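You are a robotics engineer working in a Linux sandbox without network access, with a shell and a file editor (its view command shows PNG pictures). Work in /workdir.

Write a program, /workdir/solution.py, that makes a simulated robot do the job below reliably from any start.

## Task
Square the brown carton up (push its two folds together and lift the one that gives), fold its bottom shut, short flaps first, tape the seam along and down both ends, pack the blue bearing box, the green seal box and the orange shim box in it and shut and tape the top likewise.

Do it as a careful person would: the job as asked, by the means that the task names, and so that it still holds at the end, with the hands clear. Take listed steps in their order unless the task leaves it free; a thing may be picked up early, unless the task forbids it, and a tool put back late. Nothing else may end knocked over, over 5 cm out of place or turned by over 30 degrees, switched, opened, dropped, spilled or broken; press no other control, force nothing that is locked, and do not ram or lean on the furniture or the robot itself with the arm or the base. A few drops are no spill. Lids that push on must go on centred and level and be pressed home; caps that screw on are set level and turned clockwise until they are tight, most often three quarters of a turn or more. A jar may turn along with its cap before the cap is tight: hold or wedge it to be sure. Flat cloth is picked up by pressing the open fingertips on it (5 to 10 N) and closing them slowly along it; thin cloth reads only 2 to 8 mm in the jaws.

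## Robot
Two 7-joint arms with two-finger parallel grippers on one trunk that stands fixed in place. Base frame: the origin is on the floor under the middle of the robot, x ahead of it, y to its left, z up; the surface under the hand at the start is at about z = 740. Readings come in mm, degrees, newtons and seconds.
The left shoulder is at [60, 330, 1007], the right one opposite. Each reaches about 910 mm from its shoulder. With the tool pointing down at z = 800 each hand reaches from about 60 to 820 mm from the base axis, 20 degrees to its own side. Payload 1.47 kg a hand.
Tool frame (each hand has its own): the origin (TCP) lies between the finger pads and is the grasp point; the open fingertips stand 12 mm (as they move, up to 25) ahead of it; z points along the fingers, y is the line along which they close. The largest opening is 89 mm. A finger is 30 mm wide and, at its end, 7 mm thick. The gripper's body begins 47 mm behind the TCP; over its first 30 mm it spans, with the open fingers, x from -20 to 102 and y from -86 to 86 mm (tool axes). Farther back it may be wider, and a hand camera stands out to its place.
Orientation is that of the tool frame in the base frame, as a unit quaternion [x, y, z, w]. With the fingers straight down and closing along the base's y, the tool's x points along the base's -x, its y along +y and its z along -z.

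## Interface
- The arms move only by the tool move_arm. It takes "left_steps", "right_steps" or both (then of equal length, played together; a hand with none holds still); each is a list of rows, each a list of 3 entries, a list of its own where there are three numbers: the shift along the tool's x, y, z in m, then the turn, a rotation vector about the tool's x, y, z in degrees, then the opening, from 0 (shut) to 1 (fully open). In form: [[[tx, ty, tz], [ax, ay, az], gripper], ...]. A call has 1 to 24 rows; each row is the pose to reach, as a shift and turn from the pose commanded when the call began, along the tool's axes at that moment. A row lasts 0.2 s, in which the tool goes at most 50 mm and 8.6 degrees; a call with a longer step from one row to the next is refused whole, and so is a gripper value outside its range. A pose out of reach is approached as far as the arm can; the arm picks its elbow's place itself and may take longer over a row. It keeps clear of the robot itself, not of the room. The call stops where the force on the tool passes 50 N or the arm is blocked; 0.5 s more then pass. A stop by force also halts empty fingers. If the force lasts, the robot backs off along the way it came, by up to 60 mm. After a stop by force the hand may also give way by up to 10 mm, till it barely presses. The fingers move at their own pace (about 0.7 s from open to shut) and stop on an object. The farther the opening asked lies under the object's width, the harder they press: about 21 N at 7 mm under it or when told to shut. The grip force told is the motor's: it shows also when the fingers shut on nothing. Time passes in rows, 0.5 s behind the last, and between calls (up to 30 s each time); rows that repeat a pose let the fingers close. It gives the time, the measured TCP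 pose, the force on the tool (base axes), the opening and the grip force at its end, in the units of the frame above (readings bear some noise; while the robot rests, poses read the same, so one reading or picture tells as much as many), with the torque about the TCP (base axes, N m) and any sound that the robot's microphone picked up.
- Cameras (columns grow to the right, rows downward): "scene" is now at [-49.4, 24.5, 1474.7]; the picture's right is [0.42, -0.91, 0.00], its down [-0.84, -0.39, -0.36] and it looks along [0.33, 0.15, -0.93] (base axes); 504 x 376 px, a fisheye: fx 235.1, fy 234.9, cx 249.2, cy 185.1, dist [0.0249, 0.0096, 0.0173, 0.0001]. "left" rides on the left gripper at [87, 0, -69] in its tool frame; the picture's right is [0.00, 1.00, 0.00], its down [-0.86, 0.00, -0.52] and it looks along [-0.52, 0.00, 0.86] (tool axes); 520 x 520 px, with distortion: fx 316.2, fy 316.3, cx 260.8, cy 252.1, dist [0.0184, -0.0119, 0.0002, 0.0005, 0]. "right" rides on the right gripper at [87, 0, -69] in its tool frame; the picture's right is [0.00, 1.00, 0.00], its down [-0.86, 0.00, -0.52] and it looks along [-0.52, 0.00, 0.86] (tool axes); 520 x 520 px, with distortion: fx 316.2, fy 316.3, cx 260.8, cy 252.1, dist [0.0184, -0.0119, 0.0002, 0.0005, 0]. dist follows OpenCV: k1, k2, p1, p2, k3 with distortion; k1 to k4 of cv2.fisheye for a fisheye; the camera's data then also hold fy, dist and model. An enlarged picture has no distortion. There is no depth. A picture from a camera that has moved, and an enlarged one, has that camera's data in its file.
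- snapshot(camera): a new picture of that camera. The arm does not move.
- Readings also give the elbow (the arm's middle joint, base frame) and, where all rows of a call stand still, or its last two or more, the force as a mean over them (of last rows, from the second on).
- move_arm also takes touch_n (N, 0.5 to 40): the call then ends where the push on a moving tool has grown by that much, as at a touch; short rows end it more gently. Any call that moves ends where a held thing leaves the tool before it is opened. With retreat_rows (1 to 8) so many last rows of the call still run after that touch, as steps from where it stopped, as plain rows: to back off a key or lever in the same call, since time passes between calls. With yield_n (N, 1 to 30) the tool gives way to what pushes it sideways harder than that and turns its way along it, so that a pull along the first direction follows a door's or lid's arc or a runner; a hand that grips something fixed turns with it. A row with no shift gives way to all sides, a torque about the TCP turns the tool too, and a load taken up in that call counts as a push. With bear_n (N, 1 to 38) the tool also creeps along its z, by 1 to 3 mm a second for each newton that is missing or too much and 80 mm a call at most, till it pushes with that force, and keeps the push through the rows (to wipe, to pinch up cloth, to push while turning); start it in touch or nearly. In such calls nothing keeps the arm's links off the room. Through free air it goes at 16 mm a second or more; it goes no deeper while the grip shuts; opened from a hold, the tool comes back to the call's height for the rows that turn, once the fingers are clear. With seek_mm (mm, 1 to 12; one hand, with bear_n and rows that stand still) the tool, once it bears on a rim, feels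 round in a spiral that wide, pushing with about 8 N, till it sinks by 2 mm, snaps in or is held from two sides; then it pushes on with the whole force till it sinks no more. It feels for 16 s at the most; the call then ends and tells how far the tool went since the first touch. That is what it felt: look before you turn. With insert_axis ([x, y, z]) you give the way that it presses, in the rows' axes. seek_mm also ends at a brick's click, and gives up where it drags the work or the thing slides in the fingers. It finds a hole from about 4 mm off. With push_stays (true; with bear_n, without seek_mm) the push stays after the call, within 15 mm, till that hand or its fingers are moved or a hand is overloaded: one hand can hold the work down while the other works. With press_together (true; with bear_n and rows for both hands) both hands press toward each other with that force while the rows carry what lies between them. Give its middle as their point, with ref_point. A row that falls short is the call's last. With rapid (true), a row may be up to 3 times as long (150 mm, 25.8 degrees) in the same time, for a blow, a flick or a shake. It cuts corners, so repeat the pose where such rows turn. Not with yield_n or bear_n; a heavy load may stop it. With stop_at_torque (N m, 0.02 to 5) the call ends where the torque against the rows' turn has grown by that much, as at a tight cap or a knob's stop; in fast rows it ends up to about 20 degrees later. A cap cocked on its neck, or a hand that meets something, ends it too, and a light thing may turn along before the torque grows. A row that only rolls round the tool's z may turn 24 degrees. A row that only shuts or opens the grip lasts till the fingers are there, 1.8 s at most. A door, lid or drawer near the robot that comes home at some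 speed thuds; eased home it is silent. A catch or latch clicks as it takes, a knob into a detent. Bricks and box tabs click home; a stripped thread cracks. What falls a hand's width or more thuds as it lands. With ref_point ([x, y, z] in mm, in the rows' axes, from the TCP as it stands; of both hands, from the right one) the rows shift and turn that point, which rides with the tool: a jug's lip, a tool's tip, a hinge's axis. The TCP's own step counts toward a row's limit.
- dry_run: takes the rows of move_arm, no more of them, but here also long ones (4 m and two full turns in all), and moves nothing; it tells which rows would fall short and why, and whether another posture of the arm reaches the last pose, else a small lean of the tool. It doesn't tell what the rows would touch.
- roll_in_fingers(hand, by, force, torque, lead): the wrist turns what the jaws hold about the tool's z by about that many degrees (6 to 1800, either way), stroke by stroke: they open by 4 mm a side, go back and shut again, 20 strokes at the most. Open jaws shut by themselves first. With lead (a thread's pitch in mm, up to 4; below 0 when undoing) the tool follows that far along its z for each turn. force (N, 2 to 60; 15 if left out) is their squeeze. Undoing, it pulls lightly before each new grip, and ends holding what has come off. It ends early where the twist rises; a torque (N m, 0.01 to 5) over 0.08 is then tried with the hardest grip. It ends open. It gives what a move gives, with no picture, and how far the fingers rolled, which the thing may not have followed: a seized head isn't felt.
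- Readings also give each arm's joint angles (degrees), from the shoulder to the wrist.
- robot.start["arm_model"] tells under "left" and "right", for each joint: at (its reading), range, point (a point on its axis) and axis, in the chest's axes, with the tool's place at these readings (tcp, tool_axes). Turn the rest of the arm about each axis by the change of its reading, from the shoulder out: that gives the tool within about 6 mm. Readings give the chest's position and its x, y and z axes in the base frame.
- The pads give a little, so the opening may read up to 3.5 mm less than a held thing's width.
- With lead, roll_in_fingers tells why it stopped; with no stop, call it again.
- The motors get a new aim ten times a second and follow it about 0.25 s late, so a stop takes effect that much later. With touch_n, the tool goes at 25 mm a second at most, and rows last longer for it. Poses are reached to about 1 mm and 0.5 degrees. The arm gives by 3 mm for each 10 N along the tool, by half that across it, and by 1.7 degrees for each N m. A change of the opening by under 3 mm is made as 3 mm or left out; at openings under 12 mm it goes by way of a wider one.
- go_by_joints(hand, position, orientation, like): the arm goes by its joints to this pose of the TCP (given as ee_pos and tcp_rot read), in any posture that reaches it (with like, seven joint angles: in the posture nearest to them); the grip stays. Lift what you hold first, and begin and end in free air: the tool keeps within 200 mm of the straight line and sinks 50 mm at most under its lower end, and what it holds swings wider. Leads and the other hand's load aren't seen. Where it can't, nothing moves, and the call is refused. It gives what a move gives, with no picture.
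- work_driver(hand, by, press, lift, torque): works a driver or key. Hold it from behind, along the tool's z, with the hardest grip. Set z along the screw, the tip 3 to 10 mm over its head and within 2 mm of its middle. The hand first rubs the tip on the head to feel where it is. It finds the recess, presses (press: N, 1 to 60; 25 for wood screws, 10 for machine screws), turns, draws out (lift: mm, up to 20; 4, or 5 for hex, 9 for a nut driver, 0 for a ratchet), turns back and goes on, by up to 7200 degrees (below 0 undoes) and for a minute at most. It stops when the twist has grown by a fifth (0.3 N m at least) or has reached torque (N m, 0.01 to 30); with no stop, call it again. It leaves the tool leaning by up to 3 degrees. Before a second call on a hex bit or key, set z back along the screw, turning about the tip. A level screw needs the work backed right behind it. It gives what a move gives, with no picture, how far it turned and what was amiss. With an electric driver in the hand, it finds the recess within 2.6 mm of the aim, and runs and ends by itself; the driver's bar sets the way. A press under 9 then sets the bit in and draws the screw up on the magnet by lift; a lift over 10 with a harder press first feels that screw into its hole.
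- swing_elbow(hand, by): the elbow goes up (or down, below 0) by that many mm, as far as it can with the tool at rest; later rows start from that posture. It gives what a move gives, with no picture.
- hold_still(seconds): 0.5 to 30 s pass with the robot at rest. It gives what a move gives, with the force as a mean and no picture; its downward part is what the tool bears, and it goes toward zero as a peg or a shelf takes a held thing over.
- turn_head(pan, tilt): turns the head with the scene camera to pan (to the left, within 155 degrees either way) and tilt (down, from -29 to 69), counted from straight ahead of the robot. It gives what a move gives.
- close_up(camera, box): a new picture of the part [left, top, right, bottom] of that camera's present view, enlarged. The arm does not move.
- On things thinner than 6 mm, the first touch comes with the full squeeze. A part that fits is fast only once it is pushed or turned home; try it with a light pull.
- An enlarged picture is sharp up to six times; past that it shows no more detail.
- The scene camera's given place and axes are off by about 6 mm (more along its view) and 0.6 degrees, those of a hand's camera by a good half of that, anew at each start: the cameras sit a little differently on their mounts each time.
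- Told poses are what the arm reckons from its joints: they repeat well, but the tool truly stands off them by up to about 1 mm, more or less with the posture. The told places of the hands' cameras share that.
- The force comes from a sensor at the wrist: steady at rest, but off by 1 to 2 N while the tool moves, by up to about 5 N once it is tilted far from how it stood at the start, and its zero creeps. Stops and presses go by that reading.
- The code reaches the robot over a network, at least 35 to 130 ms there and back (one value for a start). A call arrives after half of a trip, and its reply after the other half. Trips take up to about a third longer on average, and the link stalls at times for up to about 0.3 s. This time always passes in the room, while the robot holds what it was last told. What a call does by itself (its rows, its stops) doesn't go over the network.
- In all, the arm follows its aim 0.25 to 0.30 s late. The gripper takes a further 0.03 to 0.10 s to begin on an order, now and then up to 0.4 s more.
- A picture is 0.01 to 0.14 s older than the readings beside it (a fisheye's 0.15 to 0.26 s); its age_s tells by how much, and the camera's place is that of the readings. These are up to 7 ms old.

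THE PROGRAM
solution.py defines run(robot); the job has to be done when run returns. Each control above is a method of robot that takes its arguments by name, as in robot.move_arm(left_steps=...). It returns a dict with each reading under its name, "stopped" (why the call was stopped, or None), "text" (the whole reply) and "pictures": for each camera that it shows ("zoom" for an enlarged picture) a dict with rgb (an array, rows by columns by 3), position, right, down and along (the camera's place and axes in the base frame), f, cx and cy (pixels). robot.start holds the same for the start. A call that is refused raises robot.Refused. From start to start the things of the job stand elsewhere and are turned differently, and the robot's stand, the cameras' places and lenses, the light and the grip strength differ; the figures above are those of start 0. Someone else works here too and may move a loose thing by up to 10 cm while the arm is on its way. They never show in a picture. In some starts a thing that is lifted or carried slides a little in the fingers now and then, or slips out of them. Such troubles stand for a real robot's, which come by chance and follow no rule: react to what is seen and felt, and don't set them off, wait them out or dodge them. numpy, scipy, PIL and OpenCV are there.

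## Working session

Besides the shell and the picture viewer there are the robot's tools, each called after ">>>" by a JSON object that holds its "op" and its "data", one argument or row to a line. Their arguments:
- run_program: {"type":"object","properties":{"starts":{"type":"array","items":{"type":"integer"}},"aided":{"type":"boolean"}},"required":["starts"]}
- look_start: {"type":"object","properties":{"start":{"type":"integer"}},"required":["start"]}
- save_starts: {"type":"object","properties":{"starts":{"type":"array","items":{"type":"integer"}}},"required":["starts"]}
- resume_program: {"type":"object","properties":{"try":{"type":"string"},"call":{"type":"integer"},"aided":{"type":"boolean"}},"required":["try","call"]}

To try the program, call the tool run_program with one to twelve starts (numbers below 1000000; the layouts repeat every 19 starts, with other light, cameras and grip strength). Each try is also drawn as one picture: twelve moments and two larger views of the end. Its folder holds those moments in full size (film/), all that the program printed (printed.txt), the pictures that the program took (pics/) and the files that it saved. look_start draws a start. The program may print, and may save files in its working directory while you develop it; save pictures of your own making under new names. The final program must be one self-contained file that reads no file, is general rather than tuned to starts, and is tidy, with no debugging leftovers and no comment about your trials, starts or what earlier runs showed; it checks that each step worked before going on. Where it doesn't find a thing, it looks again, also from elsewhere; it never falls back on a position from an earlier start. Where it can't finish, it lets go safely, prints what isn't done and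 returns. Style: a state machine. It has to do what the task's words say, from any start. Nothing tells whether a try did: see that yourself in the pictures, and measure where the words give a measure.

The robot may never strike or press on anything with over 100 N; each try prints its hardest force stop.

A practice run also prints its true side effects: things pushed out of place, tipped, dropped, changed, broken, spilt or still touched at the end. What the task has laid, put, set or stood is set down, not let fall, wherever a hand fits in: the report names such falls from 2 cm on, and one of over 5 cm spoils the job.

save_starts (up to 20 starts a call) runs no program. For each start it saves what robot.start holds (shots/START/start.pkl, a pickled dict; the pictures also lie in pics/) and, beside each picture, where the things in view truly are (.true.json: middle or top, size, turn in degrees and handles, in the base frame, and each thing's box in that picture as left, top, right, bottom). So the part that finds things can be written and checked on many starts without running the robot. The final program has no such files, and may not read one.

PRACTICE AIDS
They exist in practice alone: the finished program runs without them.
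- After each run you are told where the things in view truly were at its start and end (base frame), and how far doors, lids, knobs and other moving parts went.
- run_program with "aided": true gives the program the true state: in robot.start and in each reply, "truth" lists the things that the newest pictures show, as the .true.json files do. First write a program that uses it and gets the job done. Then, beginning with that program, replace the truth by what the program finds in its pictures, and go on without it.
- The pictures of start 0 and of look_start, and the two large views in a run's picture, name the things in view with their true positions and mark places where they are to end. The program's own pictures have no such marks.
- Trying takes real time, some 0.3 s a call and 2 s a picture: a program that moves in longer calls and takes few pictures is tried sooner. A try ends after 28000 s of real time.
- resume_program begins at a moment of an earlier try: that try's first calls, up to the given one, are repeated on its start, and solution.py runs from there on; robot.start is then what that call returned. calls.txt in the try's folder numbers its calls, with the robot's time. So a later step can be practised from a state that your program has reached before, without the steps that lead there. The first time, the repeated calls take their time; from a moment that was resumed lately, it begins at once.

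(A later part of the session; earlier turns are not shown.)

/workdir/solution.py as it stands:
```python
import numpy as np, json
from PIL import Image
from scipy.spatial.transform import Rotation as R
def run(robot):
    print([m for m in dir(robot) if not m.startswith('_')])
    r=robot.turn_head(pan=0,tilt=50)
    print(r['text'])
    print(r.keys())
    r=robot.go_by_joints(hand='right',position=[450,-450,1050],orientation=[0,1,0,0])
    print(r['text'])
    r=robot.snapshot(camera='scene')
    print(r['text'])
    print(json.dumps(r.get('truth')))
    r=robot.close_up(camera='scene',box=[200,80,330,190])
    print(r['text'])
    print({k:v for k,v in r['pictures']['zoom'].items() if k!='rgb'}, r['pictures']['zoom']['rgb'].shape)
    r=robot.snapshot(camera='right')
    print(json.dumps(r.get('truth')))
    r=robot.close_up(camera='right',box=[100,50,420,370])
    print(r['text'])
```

```bash
cd /workdir; ls -R runs; head -c 3500 runs/002_start0/printed.txt; cat runs/002_start0/calls.txt
```

```text
runs:
002_start0

runs/002_start0:
calls.txt
film
film.png
pics
printed.txt
solution.py

runs/002_start0/film:
00_0s.png
01_0s.png
02_0s.png
03_4s.png
04_4s.png
05_4s.png
06_4s.png
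07_4s.png
08_4s.png
09_5s.png
10_5s.png
11_5s.png

runs/002_start0/pics:
000_left.json
000_left.png
000_right.json
000_right.png
000_scene.json
000_scene.png
003_scene.json
003_scene.png
004_zoom.json
004_zoom.png
005_right.json
005_right.png
006_zoom.json
006_zoom.png
['Refused', 'start']
clock: 1.4
left_ee_pos: [462.5, 217.8, 1066.2]
left_tcp_rot: [0.0, 1.0, 0.0, 0.0]
left_wrist_force: [0.0, 0.0, 0.0]
left_moment: [0.0, -0.01, 0.0]
left_width: 88.9
left_gripper_force: 0.0
left_joint angles: [48.8, -13.9, -29.2, 113.2, -6.9, 79.1, -158.4]
left_elbow: [62.1, 366.9, 1301.9]
right_ee_pos: [610.9, -262.2, 980.6]
right_tcp_rot: [0.0, 1.0, 0.0, 0.0]
right_wrist_force: [0.0, -0.1, 0.0]
right_moment: [0.01, 0.0, 0.0]
right_width: 88.9
right_gripper_force: 0.1
right_joint angles: [-50.6, 43.9, 81.7, 91.6, -43.7, 83.1, -145.4]
right_elbow: [233.3, -457.9, 1213.1]
chest position: [0.2, -0.1, 1007.0]
chest axes: [[1.0, 0.0, 0.0], [0.0, 1.0, 0.0], [0.0, 0.0, 1.0]]
head pan, tilt: [-0.1, 50.0]
dict_keys(['stopped', 'text', 'clock', 'left_ee_pos', 'left_tcp_rot', 'left_wrist_force', 'left_moment', 'left_width', 'left_gripper_force', 'left_joint angles', 'left_elbow', 'right_ee_pos', 'right_tcp_rot', 'right_wrist_force', 'right_moment', 'right_width', 'right_gripper_force', 'right_joint angles', 'right_elbow', 'chest position', 'chest axes', 'head pan, tilt', 'truth', 'pictures'])
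clock: 4.2
left_ee_pos: [462.4, 217.6, 1066.2]
left_tcp_rot: [0.001, 1.0, 0.0, 0.0]
left_wrist_force: [0.0, 0.2, -0.1]
left_moment: [-0.04, -0.01, 0.01]
left_width: 88.9
left_gripper_force: 0.1
left_joint angles: [48.8, -13.9, -29.2, 113.2, -6.9, 79.1, -158.4]
left_elbow: [62.1, 365.9, 1302.2]
right_ee_pos: [449.8, -449.9, 1049.7]
right_tcp_rot: [0.002, 1.0, 0.0, 0.0]
right_wrist_force: [-0.1, -0.2, 0.0]
right_moment: [0.01, -0.02, 0.0]
right_width: 88.9
right_gripper_force: 0.1
right_joint angles: [-105.1, 52.4, 119.1, 114.1, -44.1, 95.9, -158.2]
right_elbow: [48.0, -551.2, 1206.1]
chest position: [0.2, -0.1, 1007.0]
chest axes: [[1.0, 0.0, 0.0], [0.0, 1.0, 0.0], [0.0, 0.0, 1.0]]
head pan, tilt: [-0.1, 50.0]
taken
[{"name": "brown carton", "centre": [600.0, -51.0, 742.0], "size": [220.0, 96.0, 4.0], "yaw": -120.0, "tilt": 0, "foot_top_z": [740.0, 743.0]}, {"name": "blue bearing box", "centre": [419.0, 307.0, 758.0], "size": [56.0, 56.0, 36.0], "yaw": -114.0, "tilt": 0, "foot_top_z": [740.0, 776.0]}, {"name": "brown carton inside", "top": [564.0, -30.0, 818.0], "size": [208.0, 138.0], "yaw": -120.0}, {"name": "green seal box", "centre": [444.0, 88.0, 750.0], "size": [75.0, 58.0, 20.0], "yaw": 119.0, "tilt": 0, "foot_top_z": [740.0, 760.0]}, {"name": "orange shim box", "centre": [585.0, 159.0, 752.0], "size": [70.0, 48.0, 24.0], "yaw": -59.0, "tilt": 0, "foot_top_z": [740.0, 764.0]}, {"name": "red tape gun", "centre": [505.0, -498.0, 769.0], "size": [307.0, 125.0, 58.0], "yaw": 15.0, "tilt": 0, "foot_top_z": [740.0, 798.0], "handles": [[419.0, -538.0, 769.0]]}, {"name": "brown carton left bottom flap", "centre": [546.0, 21.0, 748.0], "handles": [[509.0, 15.0, 749.0]], "moves": "turns", "axis": [-0.5, -0.87, 0.03], "pivot": [580.0, 2.0, 748.0], "now": 0.0, "shut_open": [90.0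, 0.0]}, {"name": "brown carton front bottom flap", "centre": [526.0, -8.0, 742.0], "handles": [[518.0, 38.0, 742.0]], "moves": "turns", "axis": [0.5, 0.87, 0.0], "pivot": [559.0, -27.0, 742.0], "now": 0.0, "shut_open": [90.0, 0.0]}, {"name": "brown carton back top flap", "centre": [600.0, -224.0, 751.0], "handles": [[626.0, -238.0, 751.0]], "moves": "turns", "axis": [0.5, 0.87, 0.0], "pivot": [567.0, -205.0, 751.0], "now": 0.0, "shut_open": [90.0, 0.0]}, {"name": "brown carton back wall", "centre": [526.0, -181.0, 751.0], "moves": "turns", "axis": [-0.87, 0.5, 0.0], "piv1 1.4 s turn_head
2 4.2 s go_by_joints
3 4.3 s snapshot
4 4.4 s close_up
5 4.5 s snapshot
6 4.6 s close_up
```

View /workdir/runs/002_start0/film.png

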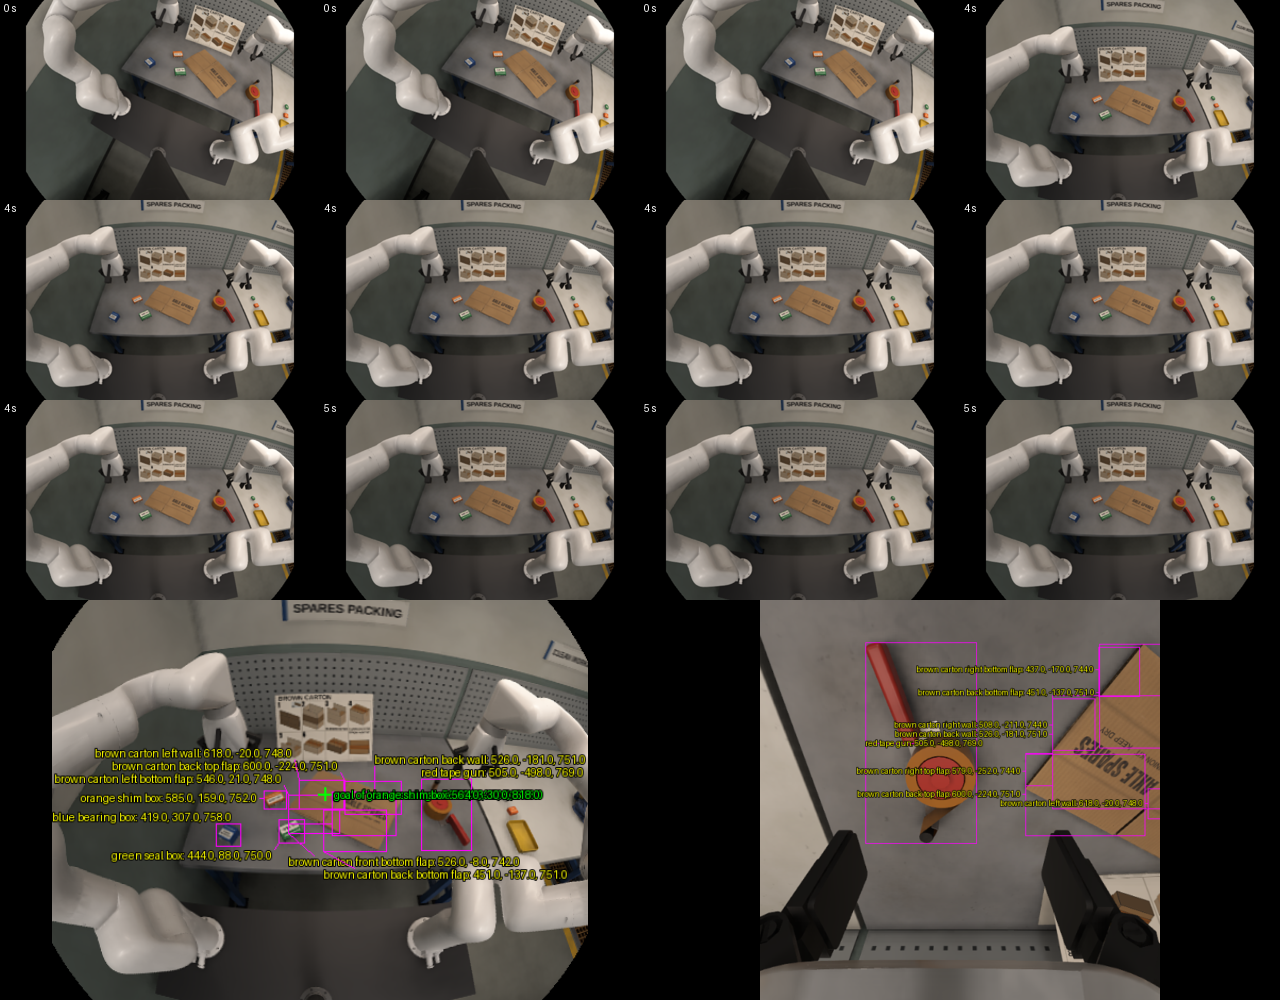

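View /workdir/runs/002_start0/pics/004_zoom.png

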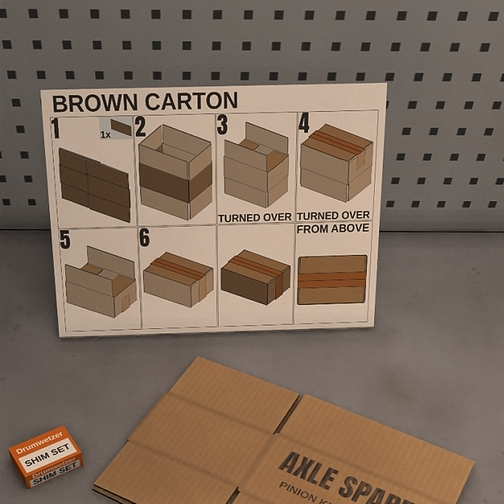

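View /workdir/runs/002_start0/pics/006_zoom.png

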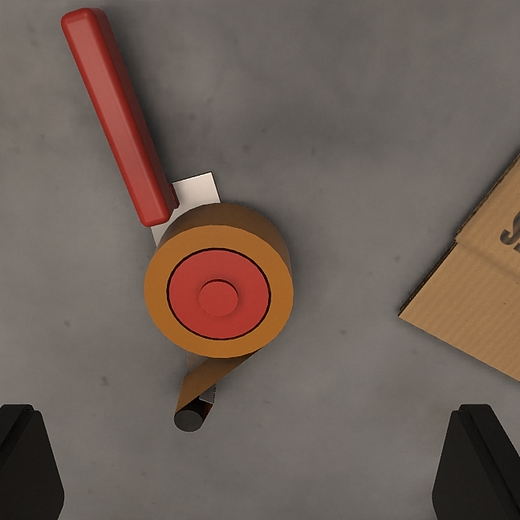

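```bash
cd /workdir; cat runs/002_start0/pics/004_zoom.json; echo; cat runs/002_start0/pics/006_zoom.json; grep -n "times" runs/002_start0/printed.txt | cut -c1-300; grep -n "position'" runs/002_start0/printed.txt | cut -c1-600
```

```text
{"position": [-21.2, -0.1, 1497.6], "right": [-0.0013, -1.0, 0.0], "down": [-0.7661, 0.001, -0.6427], "along": [0.6427, -0.0008, -0.7661], "f": 829.5, "cx": 187.7, "cy": 448.7, "age_s": 0.199}
{"position": [362.8, -450.5, 1118.6], "right": [0.0048, 1.0, -0.0005], "down": [0.8557, -0.0039, 0.5174], "along": [0.5174, -0.0029, -0.8557], "f": 516.0, "cx": 261.4, "cy": 328.0, "age_s": 0.092}45:3.53 times; it has an f, cx and cy of its own
48:1.63 times; it has an f, cx and cy of its own
22:dict_keys(['stopped', 'text', 'clock', 'left_ee_pos', 'left_tcp_rot', 'left_wrist_force', 'left_moment', 'left_width', 'left_gripper_force', 'left_joint angles', 'left_elbow', 'right_ee_pos', 'right_tcp_rot', 'right_wrist_force', 'right_moment', 'right_width', 'right_gripper_force', 'right_joint angles', 'right_elbow', 'chest position', 'chest axes', 'head pan, tilt', 'truth', 'pictures'])
46:{'position': array([-2.1200e+01, -1.0000e-01,  1.4976e+03]), 'right': array([-0.0013, -1.    ,  0.    ]), 'down': array([-0.7661,  0.001 , -0.6427]), 'along': array([ 0.6427, -0.0008, -0.7661]), 'f': 829.5, 'cx': 187.7, 'cy': 448.7, 'age_s': 0.199} (504, 504, 3)
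```

```bash
mkdir -p /workdir/dev; cd /workdir/dev; cat > lib0.py <<'EOF'
import numpy as np, json, time, math
import cv2
from PIL import Image
from scipy.spatial.transform import Rotation as Rot, Slerp
np.set_printoptions(precision=2, suppress=True, linewidth=160)
def unit(v):
    v=np.asarray(v,float); return v/np.linalg.norm(v)
def frame(z, x=None, y=None):
    z=unit(z)
    if x is not None:
        x=np.asarray(x,float); x=unit(x-z*(x@z)); y=np.cross(z,x)
    else:
        y=np.asarray(y,float); y=unit(y-z*(y@z)); x=np.cross(y,z)
    return np.column_stack([x,y,z])
def rot(axis,deg):
    return Rot.from_rotvec(unit(axis)*np.radians(deg)).as_matrix()
def ang(Ra,Rb):
    return np.degrees(Rot.from_matrix(Ra.T@Rb).magnitude())
UP=np.array([0,0,1.]); DOWN=frame([0,0,-1],x=[-1,0,0])
class Bot:
    def __init__(s,robot):
        s.robot=robot; s.r=robot.start; s.P={}; s.R={}; s.G={}; s.n=0
        for h in('left','right'):
            s.sync(h); s.G[h]=min(1,s.r[h+'_width']/88.9)
    def meas(s,h):
        return np.array(s.r[h+'_ee_pos'],float), Rot.from_quat(s.r[h+'_tcp_rot']).as_matrix()
    def sync(s,h):
        s.P[h],s.R[h]=s.meas(h)
    def call(s,name,**k):
        r=getattr(s.robot,name)(**k); s.n+=1
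        if 'left_ee_pos' in r: s.r=r
        s.last=r
        return r
    def joints(s,h,p,R,like=None):
        k=dict(hand=h,position=[float(v) for v in p],orientation=Rot.from_matrix(R).as_quat().tolist())
        if like is not None: k['like']=[float(v) for v in like]
        r=s.call('go_by_joints',**k); s.P[h]=np.array(p,float); s.R[h]=R
        if r['stopped']: s.sync(h)
        s.rep('joints',[h]); return r
    def rep(s,tag,hs):
        r=s.r
        for h in hs:
            p,R=s.meas(h)
            print(f"[{s.n}] t={r['clock']} {tag} {h} p={p} err={p-s.P[h]} a={ang(R,s.R[h]):.1f} F={r[h+'_wrist_force']} M={r[h+'_moment']} w={r[h+'_width']} gf={r[h+'_gripper_force']} q={np.round(r[h+'_joint angles']).astype(int).tolist()} {r['stopped'] or ''}")
    def move(s,tag='move',step=40,astep=7,hold=0,**kw):
        """left/right = list of (p,R,g) waypoints (None keeps)"""
        paths={h:kw.pop(h) for h in('left','right') if h in kw}
        cur={h:(s.P[h],s.R[h],s.G[h]) for h in paths}
        n=max(len(v) for v in paths.values())
        rows={h:[] for h in paths}
        for i in range(n):
            nxt={}
            for h,v in paths.items():
                w=v[min(i,len(v)-1)]
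                w=tuple(w)+(None,)*(3-len(w))
                nxt[h]=tuple(cur[h][j] if w[j] is None else (np.array(w[j],float) if j<2 else w[j]) for j in range(3))
            k=max(max(1,math.ceil(np.linalg.norm(nxt[h][0]-cur[h][0])/step),math.ceil(ang(cur[h][1],nxt[h][1])/astep)) for h in paths)
            for h in paths:
                rv=Rot.from_matrix(cur[h][1].T@nxt[h][1]).as_rotvec()
                for j in range(1,k+1):
                    t=j/k
                    rows[h].append((cur[h][0]*(1-t)+nxt[h][0]*t,cur[h][1]@Rot.from_rotvec(rv*t).as_matrix(),nxt[h][2]))
            cur=nxt
        for h in paths: rows[h]+= [rows[h][-1]]*hold
        N=len(rows[next(iter(rows))]); nc=math.ceil(N/24); per=math.ceil(N/nc)
        for a in range(0,N,per):
            args={}
            for h in paths:
                args[h+'_steps']=[[(s.R[h].T@(p-s.P[h])/1000).tolist(),Rot.from_matrix(s.R[h].T@R).as_rotvec(degrees=True).tolist(),float(g)] for p,R,g in rows[h][a:a+per]]
            r=s.call('move_arm',**args,**kw)
            for h in paths:
                s.P[h],s.R[h],s.G[h]=rows[h][a:a+per][-1]
            s.rep(tag,list(paths))
            extra=[l for l in r['text'].split('\n') if not l.startswith(('left_','right_','chest','head','clock'))]
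            if extra: print('     ',' | '.join(extra)[:400])
            if r['stopped'] or 'bear_n' in kw or 'yield_n' in kw:
                for h in paths: s.sync(h)
            if r['stopped']: break
        return r
    def snap(s,cam,name=None,box=None):
        r=s.call('snapshot',camera=cam) if box is None else s.call('close_up',camera=cam,box=box)
        pic=r['pictures']['zoom' if box is not None else cam]
        if name: Image.fromarray(pic['rgb']).save(name+'.png')
        return pic
    def truth(s,r=None):
        r=r or s.last
        return {t['name'].replace('brown carton','c'):t for t in r.get('truth',[])}
CAMP=np.array([87,0,-69.]); CAMA=unit([-0.5175,0,0.8557])
def cam_pose(target,direction,dist,right):
    """tool pose whose hand camera looks at target along direction"""
    d=unit(direction); y=np.asarray(right,float); y=unit(y-d*(y@d))
    C=np.column_stack([np.cross(y,d),y,d])
    Ct=np.column_stack([np.cross([0,1,0],CAMA),[0,1,0],CAMA])
    R=C@Ct.T
    return np.asarray(target,float)-d*dist-R@CAMP,R
EOF
cat > mk.sh <<'EOF'
#!/bin/bash
cd /workdir/dev; cat "$@" > /workdir/solution.py; python3 -m py_compile /workdir/solution.py
EOF
chmod +x mk.sh
cat > e1.py <<'EOF'
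def run(robot):
    b=Bot(robot)
    b.call('turn_head',pan=0,tilt=50)
    g=np.array([505,-498,769.]); gx=np.array([np.cos(np.radians(15)),np.sin(np.radians(15)),0]); gy=np.cross(UP,gx)
    nose=g+gx*130
    p,R=cam_pose(g,[0,0,-1],330,gy)
    r=b.move(right=[(p,R)])
    print(r['text'], r['pictures'].keys())
    b.snap('right')
    p,R=cam_pose(nose,[0,0,-1],200,gy)
    r=b.move(right=[(p,R)])
    b.snap('right',box=[160,150,360,350])
    for d in [gy*0.8-UP, -gy*0.8-UP]:
        p,R=cam_pose(nose,d,200,gy)
        r=b.move(right=[(p,R)])
        b.snap('right',box=[160,150,360,350])
    p,R=cam_pose([900,-39,873],[1,0,-0.45],330,[0,1,0])
    b.snap('scene',box=[200,80,270,150])
    b.snap('scene',box=[250,80,320,150])
EOF
./mk.sh lib0.py e1.py
```

```text
(no output)
```

>>> {"op": "run_program", "data": {
  "starts": [0],
  "aided": true
}}

```text
start 0: the program ran to its end; ended at 9 s after 11 calls; force stops 0; side effects: none; picture: runs/003_start0/film.png
truly, at the start (base frame, mm): brown carton middle [600.0, -51.0, 742.0], turned -120.0 degrees; blue bearing box middle [419.0, 307.0, 758.0], turned -114.0 degrees; brown carton inside top [564.0, -30.0, 818.0], turned -120.0 degrees; green seal box middle [444.0, 88.0, 750.0], turned 119.0 degrees; orange shim box middle [585.0, 159.0, 752.0], turned -59.0 degrees; brown carton back top flap middle [600.0, -224.0, 751.0], turned to 0.0 degrees (shut 90.0, open 0.0); brown carton back wall middle [526.0, -181.0, 751.0], turned to 178.0 degrees (shut 90.0, open 0.0); brown carton front top flap middle [675.0, -94.0, 742.0], turned to 0.0 degrees (shut 90.0, open 0.0); brown carton back bottom flap middle [451.0, -137.0, 751.0], turned to 0.0 degrees (shut 90.0, open 0.0); brown carton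 left top flap middle [689.0, -61.0, 748.0], turned to 0.0 degrees (shut 90.0, open 0.0); red tape gun middle [505.0, -498.0, 769.0], turned 15.0 degrees; brown carton left wall middle [618.0, -20.0, 748.0], turned to 2.0 degrees (shut 90.0, open 0.0); brown carton front bottom flap middle [526.0, -8.0, 742.0], turned to 0.0 degrees (shut 90.0, open 0.0); brown carton left bottom flap middle [546.0, 21.0, 748.0], turned to 0.0 degrees (shut 90.0, open 0.0); carton leaflet middle [903.0, -39.0, 873.0], turned -87.0 degrees
truly, at the end (base frame, mm): brown carton middle [600.0, -51.0, 742.0], turned -120.0 degrees; blue bearing box middle [419.0, 307.0, 758.0], turned -114.0 degrees; brown carton inside top [564.0, -30.0, 818.0], turned -120.0 degrees; green seal box middle [444.0, 88.0, 750.0], turned 119.0 degrees; orange shim box middle [585.0, 159.0, 752.0], turned -59.0 degrees; red tape gun middle [505.0, -498.0, 769.0], turned 15.0 degrees; brown carton back top flap middle [600.0, -224.0, 751.0], turned to 0.0 degrees (shut 90.0, open 0.0); brown carton back wall middle [526.0, -181.0, 751.0], turned to 178.0 degrees (shut 90.0, open 0.0); brown carton back bottom flap middle [451.0, -137.0, 751.0], turned to 0.0 degrees (shut 90.0, open 0.0); brown carton front top flap middle [675.0, -94.0, 742.0], turned to 0.0 degrees (shut 90.0, open 0.0); brown carton left bottom flap middle [546.0, 21.0, 748.0], turned to 0.0 degrees (shut 90.0, open 0.0); brown carton front bottom flap middle [526.0, -8.0, 742.0], turned to 0.0 degrees (shut 90.0, open 0.0); brown carton left top flap middle [689.0, -61.0, 748.0], turned to 0.0 degrees (shut 90.0, open 0.0); brown carton left wall middle [618.0, -20.0, 748.0], turned to 2.0 degrees (shut 90.0, open 0.0)
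truly, parts that move: brown carton back top flap turns from 90 (shut) to 0 (open) degrees: 0 at the start, 0 to 0 on the way, 0 at the end; brown carton back wall turns from 90 (shut) to 0 (open) degrees: 178 at the start, 178 to 178 on the way, 178 at the end; brown carton front top flap turns from 90 (shut) to 0 (open) degrees: 0 at the start, 0 to 0 on the way, 0 at the end; brown carton back bottom flap turns from 90 (shut) to 0 (open) degrees: 0 at the start, 0 to 0 on the way, 0 at the end; brown carton left top flap turns from 90 (shut) to 0 (open) degrees: 0 at the start, 0 to 0 on the way, 0 at the end; brown carton left wall turns from 90 (shut) to 0 (open) degrees: 2 at the start, 2 to 2 on the way, 2 at the end; brown carton front bottom flap turns from 90 (shut) to 0 (open) degrees: 0 at the start, 0 to 0 on the way, 0 at the end; brown carton left bottom flap turns from 90 (shut) to 0 (open) degrees: 0 at the start, 0 to 0 on the way, 0 at the end
[2] t=3.6 move right p=[ 541.7 -489.3  995. ] err=[-0.72 -1.33  0.06] a=0.2 F=[0.1, -1.5, 1.1] M=[0.2, -0.04, -0.11] w=88.9 gf=0.1 q=[-48, 74, 108, 62, -81, 144, -175] 
      right joints allow a turn about the tool's z of: [360.0, 0.0]
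clock: 3.6
left_ee_pos: [462.5, 217.5, 1066.3]
left_tcp_rot: [0.001, 1.0, 0.0, 0.0]
left_wrist_force: [-0.1, 0.0, 0.0]
left_moment: [-0.01, -0.01, 0.01]
left_width: 88.9
left_gripper_force: 0.1
left_joint angles: [48.8, -13.9, -29.2, 113.2, -6.9, 79.1, -158.4]
left_elbow: [62.1, 365.9, 1302.2]
right_ee_pos: [541.7, -489.3, 995.0]
right_tcp_rot: [-0.125, 0.955, -0.034, -0.265]
right_wrist_force: [0.1, -1.5, 1.1]
right_moment: [0.2, -0.04, -0.11]
right_width: 88.9
right_gripper_force: 0.1
right_joint angles: [-47.8, 73.8, 107.7, 61.7, -80.6, 143.8, -175.4]
right_elbow: [283.0, -502.2, 1104.1]
right joints allow a turn about the tool's z of: [360.0, 0.0]
chest position: [0.2, -0.2, 1007.0]
chest axes: [[1.0, -0.0001, 0.0001], [0.0001, 1.0, 0.0001], [-0.0001, -0.0001, 1.0]]
head pan, tilt: [-0.1, 50.0] dict_keys([])
[4] t=4.7 move right p=[ 548.2 -485.9  987.9] err=[-119.79  -31.57  122.96] a=0.2 F=[0.4, -0.9, 0.7] M=[0.13, -0.01, -0.07] w=88.9 gf=0.1 q=[-44, 80, 118, 60, -92, 150, -175] 
      right hand out of reach, approached as far as the arm can: row 1 (row 1: joint 7 at its end (1 is at the shoulder); short by 28.0 mm and 0.0 degrees) | right joints allow a turn about the tool's z of: [340.0, 0.0]
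[6] t=5.7 move right p=[ 547.8 -487.7  987.2] err=[-135.7    24.52  143.29] a=38.0 F=[0.3, -0.8, 1.0] M=[0.12, -0.02, -0.06] w=88.9 gf=0.1 q=[-44, 80, 118, 60, -92, 150, -176] 
      right hand out of reach, approached as far as the arm can: row 1 (row 1: joint 7 at its end (1 is at the shoulder); short by 10.0 mm and 6.0 degrees) | right joints allow a turn about the tool's z of: [350.0, 0.0]
[8] t=8.9 move right p=[ 523.5 -396.2  913.4] err=[-128.98    0.24   69.49] a=38.1 F=[0.4, -2.2, 1.8] M=[0.3, -0.07, -0.13] w=88.9 gf=0.0 q=[-32, 82, 86, 96, -112, 162, -127] 
      right joints allow a turn about the tool's z of: [10.0, -30.0]
```

```bash
cd /workdir; cat > dev/tile.py <<'EOF'
import sys, glob
from PIL import Image, ImageDraw
def tile(files,out,cols=3,size=None):
    ims=[Image.open(f).convert('RGB') for f in files]
    if size: ims=[i.resize((int(i.width*size/max(i.size)),int(i.height*size/max(i.size))),Image.LANCZOS) for i in ims]
    w=max(i.width for i in ims);h=max(i.height for i in ims)
    cols=min(cols,len(ims)); rows=(len(ims)+cols-1)//cols
    W=Image.new('RGB',(w*cols,h*rows))
    for k,(i,f) in enumerate(zip(ims,files)):
        W.paste(i,(w*(k%cols),h*(k//cols)))
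        d=ImageDraw.Draw(W); d.rectangle([w*(k%cols),h*(k//cols),w*(k%cols)+110,h*(k//cols)+12],fill='black'); d.text((w*(k%cols)+2,h*(k//cols)),f.split('/')[-1][:-4],fill='yellow')
    W.save(out)
if __name__=='__main__':
    import argparse
    a=argparse.ArgumentParser(); a.add_argument('files',nargs='+'); a.add_argument('-c',type=int,default=3); a.add_argument('-s',type=int); a.add_argument('-o',default='/tmp/t.png')
    a=a.parse_args(); tile(a.files,a.o,a.c,a.s)
EOF
python3 dev/tile.py $(ls runs/003_start0/pics/*.png | grep -v 000_)
```

```text
(no output)
```

View /tmp/t.png

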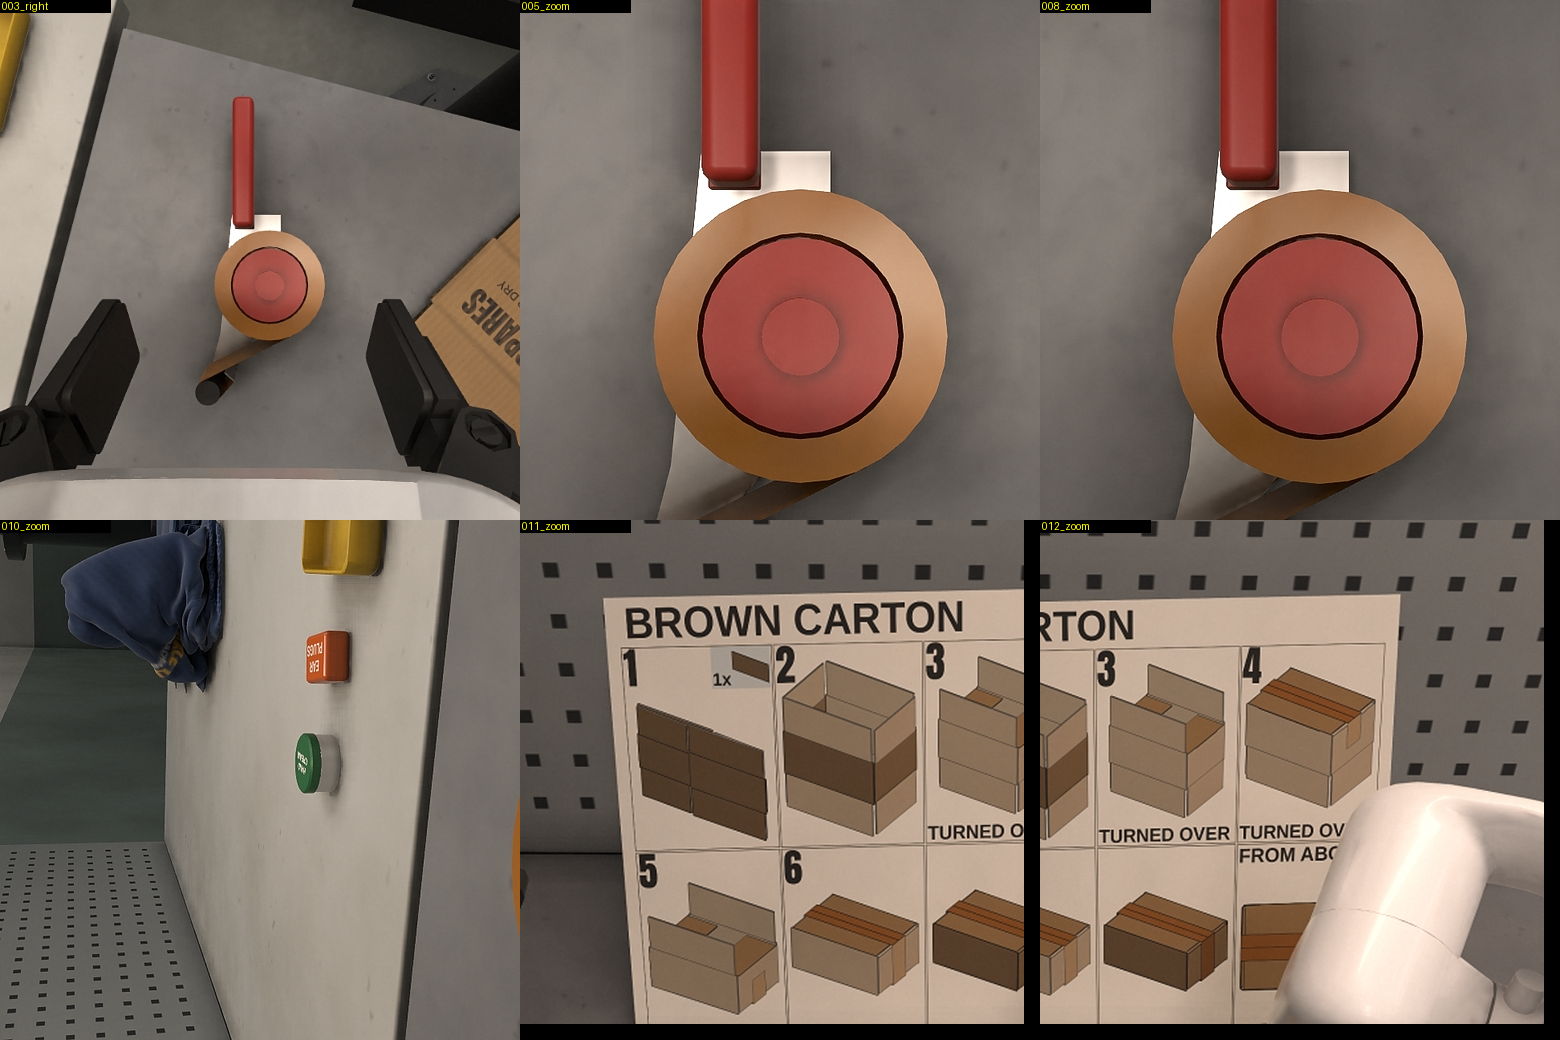

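```bash
cd /workdir/dev; cat > kin.py <<'EOF'
class Kin:
    def __init__(s,start,h):
        m=start['arm_model'][h]
        C=np.array(start['chest axes'],float).T; c=np.array(start['chest position'],float)
        s.at=np.array(m['at'],float); s.lim=np.array(m['range'],float)
        s.pt=np.array(m['point'],float)@C.T+c; s.ax=np.array([unit(a) for a in m['axis']])@C.T
        s.p0=C@np.array(m['tcp'],float)+c; s.R0=Rot.from_matrix(C@np.array(m['tool_axes'],float).T).as_matrix()
        s.K=[np.array([[0,-a[2],a[1]],[a[2],0,-a[0]],[-a[1],a[0],0]]) for a in s.ax]
        s.K2=[k@k for k in s.K]
    def fk(s,q):
        R=np.eye(3); t=np.zeros(3); pts=np.zeros((7,3)); axs=np.zeros((7,3))
        for i,d in enumerate(np.radians(np.asarray(q)-s.at)):
            pts[i]=R@s.pt[i]+t; axs[i]=R@s.ax[i]
            Ri=np.eye(3)+math.sin(d)*s.K[i]+(1-math.cos(d))*s.K2[i]
            R=R@Ri; t=pts[i]-R@s.pt[i]
        return R@s.p0+t,R@s.R0,pts,axs
    def ik(s,p,R,q,pref=None,iters=60,gain=0.3):
        q=np.array(q,float)
        for it in range(iters):
            pc,Rc,pts,axs=s.fk(q)
            e=np.r_[(p-pc)/200,Rot.from_matrix(R@Rc.T).as_rotvec()]
            J=np.vstack([np.cross(axs,pc-pts).T/200,axs.T])
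            Ji=J.T@np.linalg.inv(J@J.T+1e-3*np.eye(6))
            dq=Ji@e
            if pref is not None and it<iters-8:
                dq+=(np.eye(7)-Ji@J)@np.radians(pref-q)*gain
            n=np.abs(dq).max()
            if n>0.4: dq*=0.4/n
            q=np.clip(q+np.degrees(dq),s.lim[:,0],s.lim[:,1])
            if n<2e-4: break
        pc,Rc,pts,axs=s.fk(q)
        return q,np.linalg.norm(p-pc)+3*ang(R,Rc)
    def margin(s,q):
        return np.minimum(q-s.lim[:,0],s.lim[:,1]-q).min()
EOF
cat > t.py <<'EOF'
exec(open('/workdir/dev/lib0.py').read()); exec(open('/workdir/dev/kin.py').read())
import pickle
for i in range(19):
    st=pickle.load(open(f'/workdir/shots/{i}/start.pkl','rb'))
    print(i,st['left_ee_pos'],st['left_joint angles'],st['right_ee_pos'],st['right_joint angles'],st['head pan, tilt'],st['chest position'],st['left_tcp_rot'],st['right_tcp_rot'])
st=pickle.load(open(f'/workdir/shots/0/start.pkl','rb'))
for h in('left','right'):
    k=Kin(st,h); p,R,pts,axs=k.fk(np.zeros(7)); print(p);print(R);print(pts);print(axs)
print(k.fk([-32, 82, 86, 96, -112, 162, -127])[0])
print(k.fk([-47.8, 73.8, 107.7, 61.7, -80.6, 143.8, -175.4])[0])
EOF
python3 t.py
```

```text
0 [462.5, 217.8, 1066.2] [48.8, -13.9, -29.2, 113.2, -6.9, 79.1, -158.4] [610.9, -262.2, 980.6] [-50.6, 43.9, 81.7, 91.6, -43.7, 83.1, -145.4] [25.1, 68.8] [0.2, -0.1, 1007.0] [0.0, 1.0, 0.0, 0.0] [0.0, 1.0, 0.0, 0.0]
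1 [379.9, 264.0, 1058.9] [50.6, -35.2, -28.7, 128.9, -16.3, 83.1, -151.5] [380.3, -90.3, 1061.3] [45.1, -15.5, -7.2, 117.3, -1.9, 78.1, -141.5] [26.9, 57.7] [0.1, -0.1, 1007.1] [0.0, 1.0, 0.001, 0.0] [0.0, 1.0, 0.0, -0.001]
2 [414.4, 205.9, 1046.5] [25.3, -20.2, -5.1, 124.0, -1.8, 76.2, -159.0] [620.5, -236.2, 981.9] [-30.3, 26.1, 50.1, 89.9, -20.7, 73.6, -157.2] [-17.7, 45.5] [-0.0, 0.1, 1006.9] [0.0, 1.0, 0.0, 0.0] [0.0, 1.0, 0.0, 0.001]
3 [400.9, 230.9, 1062.2] [49.5, -27.5, -26.2, 124.4, -11.9, 80.8, -152.1] [456.4, -72.8, 1014.7] [29.0, -0.9, 4.0, 110.0, 0.1, 70.9, -147.1] [4.1, 57.6] [-0.2, -0.1, 1007.2] [0.0, 1.0, 0.0, 0.0] [0.0, 1.0, 0.0, -0.001]
4 [387.9, 252.2, 1051.3] [39.4, -30.0, -20.3, 129.1, -10.1, 79.6, -156.5] [460.8, -42.6, 1028.5] [23.8, 2.9, 12.1, 103.5, -0.6, 73.8, -143.9] [17.9, 52.7] [0.1, -0.0, 1007.0] [0.0, 1.0, 0.0, -0.001] [0.0, 1.0, 0.0, -0.001]
5 [408.7, 216.8, 1055.7] [25.0, -21.9, -5.8, 123.9, -2.3, 78.1, -159.8] [411.9, -211.0, 1082.2] [80.7, -33.6, -45.5, 117.4, -23.3, 87.9, -138.7] [-3.0, 53.3] [0.0, 0.1, 1007.1] [-0.001, 1.0, 0.001, -0.001] [0.0, 1.0, -0.001, 0.0]
6 [426.9, 240.6, 1005.1] [20.5, -19.2, -6.0, 129.9, -2.1, 69.2, -164.4] [427.3, -178.2, 1050.8] [83.6, -27.2, -49.4, 118.7, -20.7, 80.4, -138.9] [2.8, 51.3] [0.1, -0.0, 1006.7] [0.0, 1.0, 0.0, 0.0] [0.0, 1.0, 0.0, 0.001]
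7 [470.4, 226.7, 993.6] [49.9, -11.8, -33.2, 122.9, -7.0, 67.1, -160.2] [411.8, -211.8, 1071.6] [79.1, -33.4, -45.1, 119.4, -23.1, 85.8, -139.1] [25.2, 43.6] [0.0, 0.1, 1007.0] [0.001, 1.0, 0.0, 0.0] [0.0, 1.0, 0.0, 0.0]
8 [412.7, 208.8, 1061.4] [51.2, -23.4, -26.2, 121.7, -10.3, 79.7, -151.2] [456.3, -78.3, 1003.9] [26.9, -1.3, 5.5, 112.3, 0.1, 69.0, -147.7] [-15.1, 28.9] [-0.0, 0.1, 1007.0] [0.0, 1.0, 0.0, 0.0] [0.0, 1.0, 0.0, 0.0]
9 [403.5, 227.1, 1037.5] [24.6, -23.6, -6.6, 128.3, -2.7, 75.2, -160.7] [433.6, -161.6, 1017.9] [82.9, -22.4, -50.7, 121.8, -17.9, 73.4, -140.4] [-3.3, 50.4] [-0.1, 0.1, 1007.0] [0.0, 1.0, 0.0, 0.0] [-0.001, 1.0, 0.001, 0.001]
10 [401.9, 229.2, 1041.2] [24.8, -24.1, -7.0, 127.9, -2.9, 76.0, -160.8] [436.7, -152.6, 1021.6] [83.2, -20.0, -50.7, 120.0, -16.0, 73.6, -141.1] [30.6, 36.4] [-0.0, -0.1, 1006.9] [0.0, 1.0, 0.0, 0.0] [0.0, 1.0, 0.0, 0.0]
11 [413.6, 208.4, 1069.2] [25.9, -20.7, -5.8, 120.6, -2.0, 79.8, -159.0] [379.7, -96.6, 1067.6] [49.5, -16.5, -11.4, 117.0, -3.3, 79.2, -140.8] [18.3, 55.1] [0.0, 0.2, 1007.2] [-0.001, 1.0, -0.001, 0.001] [0.0, 1.0, 0.0, 0.0]
12 [417.7, 199.3, 1036.6] [25.5, -19.1, -4.6, 124.7, -1.6, 74.3, -158.5] [434.5, -159.4, 1048.2] [85.8, -23.2, -51.3, 116.8, -18.3, 78.7, -139.4] [-19.4, 50.6] [-0.1, 0.0, 1007.1] [0.0, 1.0, 0.0, 0.0] [0.0, 1.0, 0.0, 0.001]
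13 [421.6, 190.0, 1070.2] [38.5, -18.4, -14.5, 118.0, -4.6, 79.8, -154.7] [434.7, -157.6, 1072.3] [85.5, -22.3, -50.1, 112.7, -17.2, 82.4, -140.1] [9.9, 58.9] [-0.1, 0.1, 1007.0] [0.001, 1.0, -0.001, 0.0] [0.0, 1.0, 0.0, 0.001]
14 [464.4, 263.2, 987.7] [40.4, -13.9, -28.6, 126.2, -7.2, 66.2, -164.6] [551.5, -178.1, 982.6] [-51.5, 40.7, 89.5, 102.1, -41.5, 80.4, -133.7] [38.1, 61.8] [0.2, 0.0, 1007.1] [0.0, 1.0, 0.0, 0.0] [0.002, 1.0, -0.001, 0.001]
15 [382.8, 260.0, 1077.8] [15.4, -28.8, -2.4, 125.8, -1.2, 83.0, -166.6] [383.1, -80.8, 1079.5] [43.7, -13.7, -5.3, 112.8, -1.2, 80.9, -141.2] [-2.1, 49.1] [-0.0, -0.1, 1006.9] [0.0, 1.0, 0.0, 0.0] [0.0, 1.0, 0.0, 0.0]
16 [420.6, 194.7, 1051.6] [26.3, -18.4, -4.9, 121.6, -1.6, 76.6, -157.9] [441.4, -139.0, 1040.8] [83.4, -16.8, -50.0, 115.4, -13.1, 76.0, -142.0] [-8.8, 53.7] [-0.2, -0.1, 1007.1] [-0.001, 1.0, -0.001, 0.001] [0.002, 1.0, 0.001, -0.001]
17 [421.9, 189.7, 1061.5] [38.6, -18.3, -14.8, 119.2, -4.6, 78.6, -154.5] [488.5, -241.1, 1000.9] [74.0, -14.2, -57.2, 119.0, -12.8, 69.3, -157.8] [8.0, 53.9] [0.1, 0.0, 1007.0] [-0.001, 1.0, -0.001, -0.001] [0.0, 1.0, 0.0, 0.0]
18 [481.3, 230.8, 988.3] [31.9, -8.1, -17.7, 121.8, -2.7, 65.9, -164.6] [425.7, -181.8, 1073.7] [82.9, -27.3, -47.9, 115.4, -20.0, 84.0, -139.4] [-0.6, 45.7] [0.1, 0.1, 1007.0] [0.0, 1.0, 0.0, 0.0] [0.0, 1.0, 0.0, 0.001]
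[ -40.99  329.94 1889.32]
[[-1. -0. -0.]
 [ 0. -1. -0.]
 [-0. -0.  1.]]
[[  60.2   329.9  1007.  ]
 [  60.2   329.9  1007.  ]
 [  60.16  329.87 1300.03]
 [ 112.68  329.87 1299.99]
 [  35.1   329.91 1642.45]
 [  35.1   329.91 1642.45]
 [ -40.98  329.91 1739.52]]
[[ 0.  0. -1.]
 [-0.  1.  0.]
 [ 0.  0. -1.]
 [-0.  1. -0.]
 [ 0. -0. -1.]
 [-0.  1. -0.]
 [ 0.  0. -1.]]
[ -40.75 -330.16 1889.24]
[[-1. -0. -0.]
 [ 0. -1. -0.]
 [-0. -0.  1.]]
[[  60.2  -330.1  1007.  ]
 [  60.2  -330.1  1007.  ]
 [  60.16 -330.07 1299.97]
 [ 112.67 -330.08 1300.01]
 [  35.18 -330.11 1642.47]
 [  35.18 -330.11 1642.47]
 [ -40.78 -330.13 1739.44]]
[[ 0.  0.  1.]
 [ 0.  1.  0.]
 [-0.  0.  1.]
 [ 0.  1.  0.]
 [-0. -0.  1.]
 [ 0.  1.  0.]
 [-0. -0.  1.]]
[ 522.8  -398.82  914.68]
[ 542.2  -489.04  995.14]
```

```bash
cd /workdir/dev; cat > lib1.py <<'EOF'
TZ=740.
def hdir(deg): return np.array([math.cos(math.radians(deg)),math.sin(math.radians(deg)),0])
def natural(h,p,R):
    w=p-R[:,2]*200; sy=330 if h=='left' else -330
    a=math.degrees(math.atan2(w[1]-sy,w[0]-60))
    return np.array([-a if h=='left' else a,10,0,100,0,70,0.])
def posture(k,h,poses,q0=None,verbose=False):
    best=None
    p,R=poses[0]
    for d3 in(0,-45,45,-80,80):
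      for q5 in (0,-90,90):
        for q7 in(-120,0,120):
            q=natural(h,p,R); q[2]=d3; q[0]-=d3*0.7; q[4]=q5; q[6]=q7
            q,e=k.ik(p,R,q)
            if e>1: continue
            qs=[q]; m=k.margin(q)
            for pp,RR in poses[1:]:
                q2,e=k.ik(pp,RR,qs[-1]); qs.append(q2); m=min(m,k.margin(q2))
                if e>1: m=-99;break
            if m<0: continue
            el=min(k.fk(x)[2][3][2] for x in qs)
            cost=-min(m,25)*4-(el-1000)*0.15+abs(q[4])*0.1+abs(q[2])*0.1+(0 if q0 is None else np.abs(q-q0).max()*0.1)
            if best is None or cost<best[0]: best=(cost,q,m,el)
    if verbose: print('posture',best)
    return None if best is None else best[1]
class Dev(Bot):
    def __init__(s,robot):
        super().__init__(robot)
        import pickle
        s.K={h:Kin(robot.start if 'arm_model' in robot.start else MODEL,h) for h in('left','right')}
    def goto(s,h,p,R,then=()):
        q=posture(s.K[h],h,[(np.array(p,float),R)]+list(then),np.array(s.r[h+'_joint angles']))
        return s.joints(h,p,R,q)
    def state(s,snap=False,tag=''):
        if snap: s.snap('scene')
        t=s.truth()
        out=[]
        for n,v in sorted(t.items()):
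            if 'now' in v: out.append(f"{''.join(w[0] for w in n.split()[1:]) if 'wall' in n else n.split()[1][0]+n.split()[2][0].upper()}={v['now']:.0f}")
        c=t.get('c'); i=t.get('c inside')
        print('   STATE',tag,' '.join(out), c and (c['centre'],c['yaw'],c['tilt']), i and i.get('top'))
        return t
EOF
python3 - <<'EOF'
import pickle
st=pickle.load(open('/workdir/shots/0/start.pkl','rb'))
open('/workdir/dev/model.py','w').write('MODEL='+repr({k:st[k] for k in['arm_model','chest axes','chest position']})+'\n')
EOF
cat > e2.py <<'EOF'
def run(robot):
    b=Dev(robot)
    b.call('turn_head',pan=0,tilt=50)
    c=np.array([520,-17,TZ]); u=hdir(-88); v=np.cross(UP,u)
    RL=frame(u*math.sin(math.radians(35))-UP*math.cos(math.radians(35)),x=-v)
    RR=frame(-u*math.sin(math.radians(25))-UP*math.cos(math.radians(25)),x=-v)
    fl=c-u*110; fr=c+u*260
    TIP=25
    pl=fl-u*20+UP*8-RL[:,2]*TIP; pr=fr+u*20+UP*7-RR[:,2]*TIP
    b.goto('left',pl+UP*120,RL,[(pl,RL)])
    b.goto('right',pr+UP*120,RR,[(pr,RR),(pr-u*200+UP*140,RR)])
    b.move(left=[(None,None,0)],right=[(None,None,0)],hold=3)
    b.move(left=[(pl+UP*25,)],right=[(pr+UP*25,)])
    b.move('touchL',left=[(pl-UP*15,)],touch_n=3,step=5)
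    b.move('touchR',right=[(pr-UP*15,)],touch_n=3,step=5)
    b.snap('scene',box=[180,130,360,260])
    b.state()
    b.move(left=[(b.P['left']+UP*2,)],right=[(b.P['right']+UP*2,)])
    for i in range(8):
        b.move(left=[(b.P['left']+u*3,)],right=[(b.P['right']-u*3,)],hold=1)
        b.state()
        if abs(b.r['right_wrist_force'][1])>12: break
    b.snap('scene',box=[180,130,360,260])
    b.snap('left');b.snap('right')
EOF
./mk.sh lib0.py kin.py model.py lib1.py e2.py
```

```text
(no output)
```

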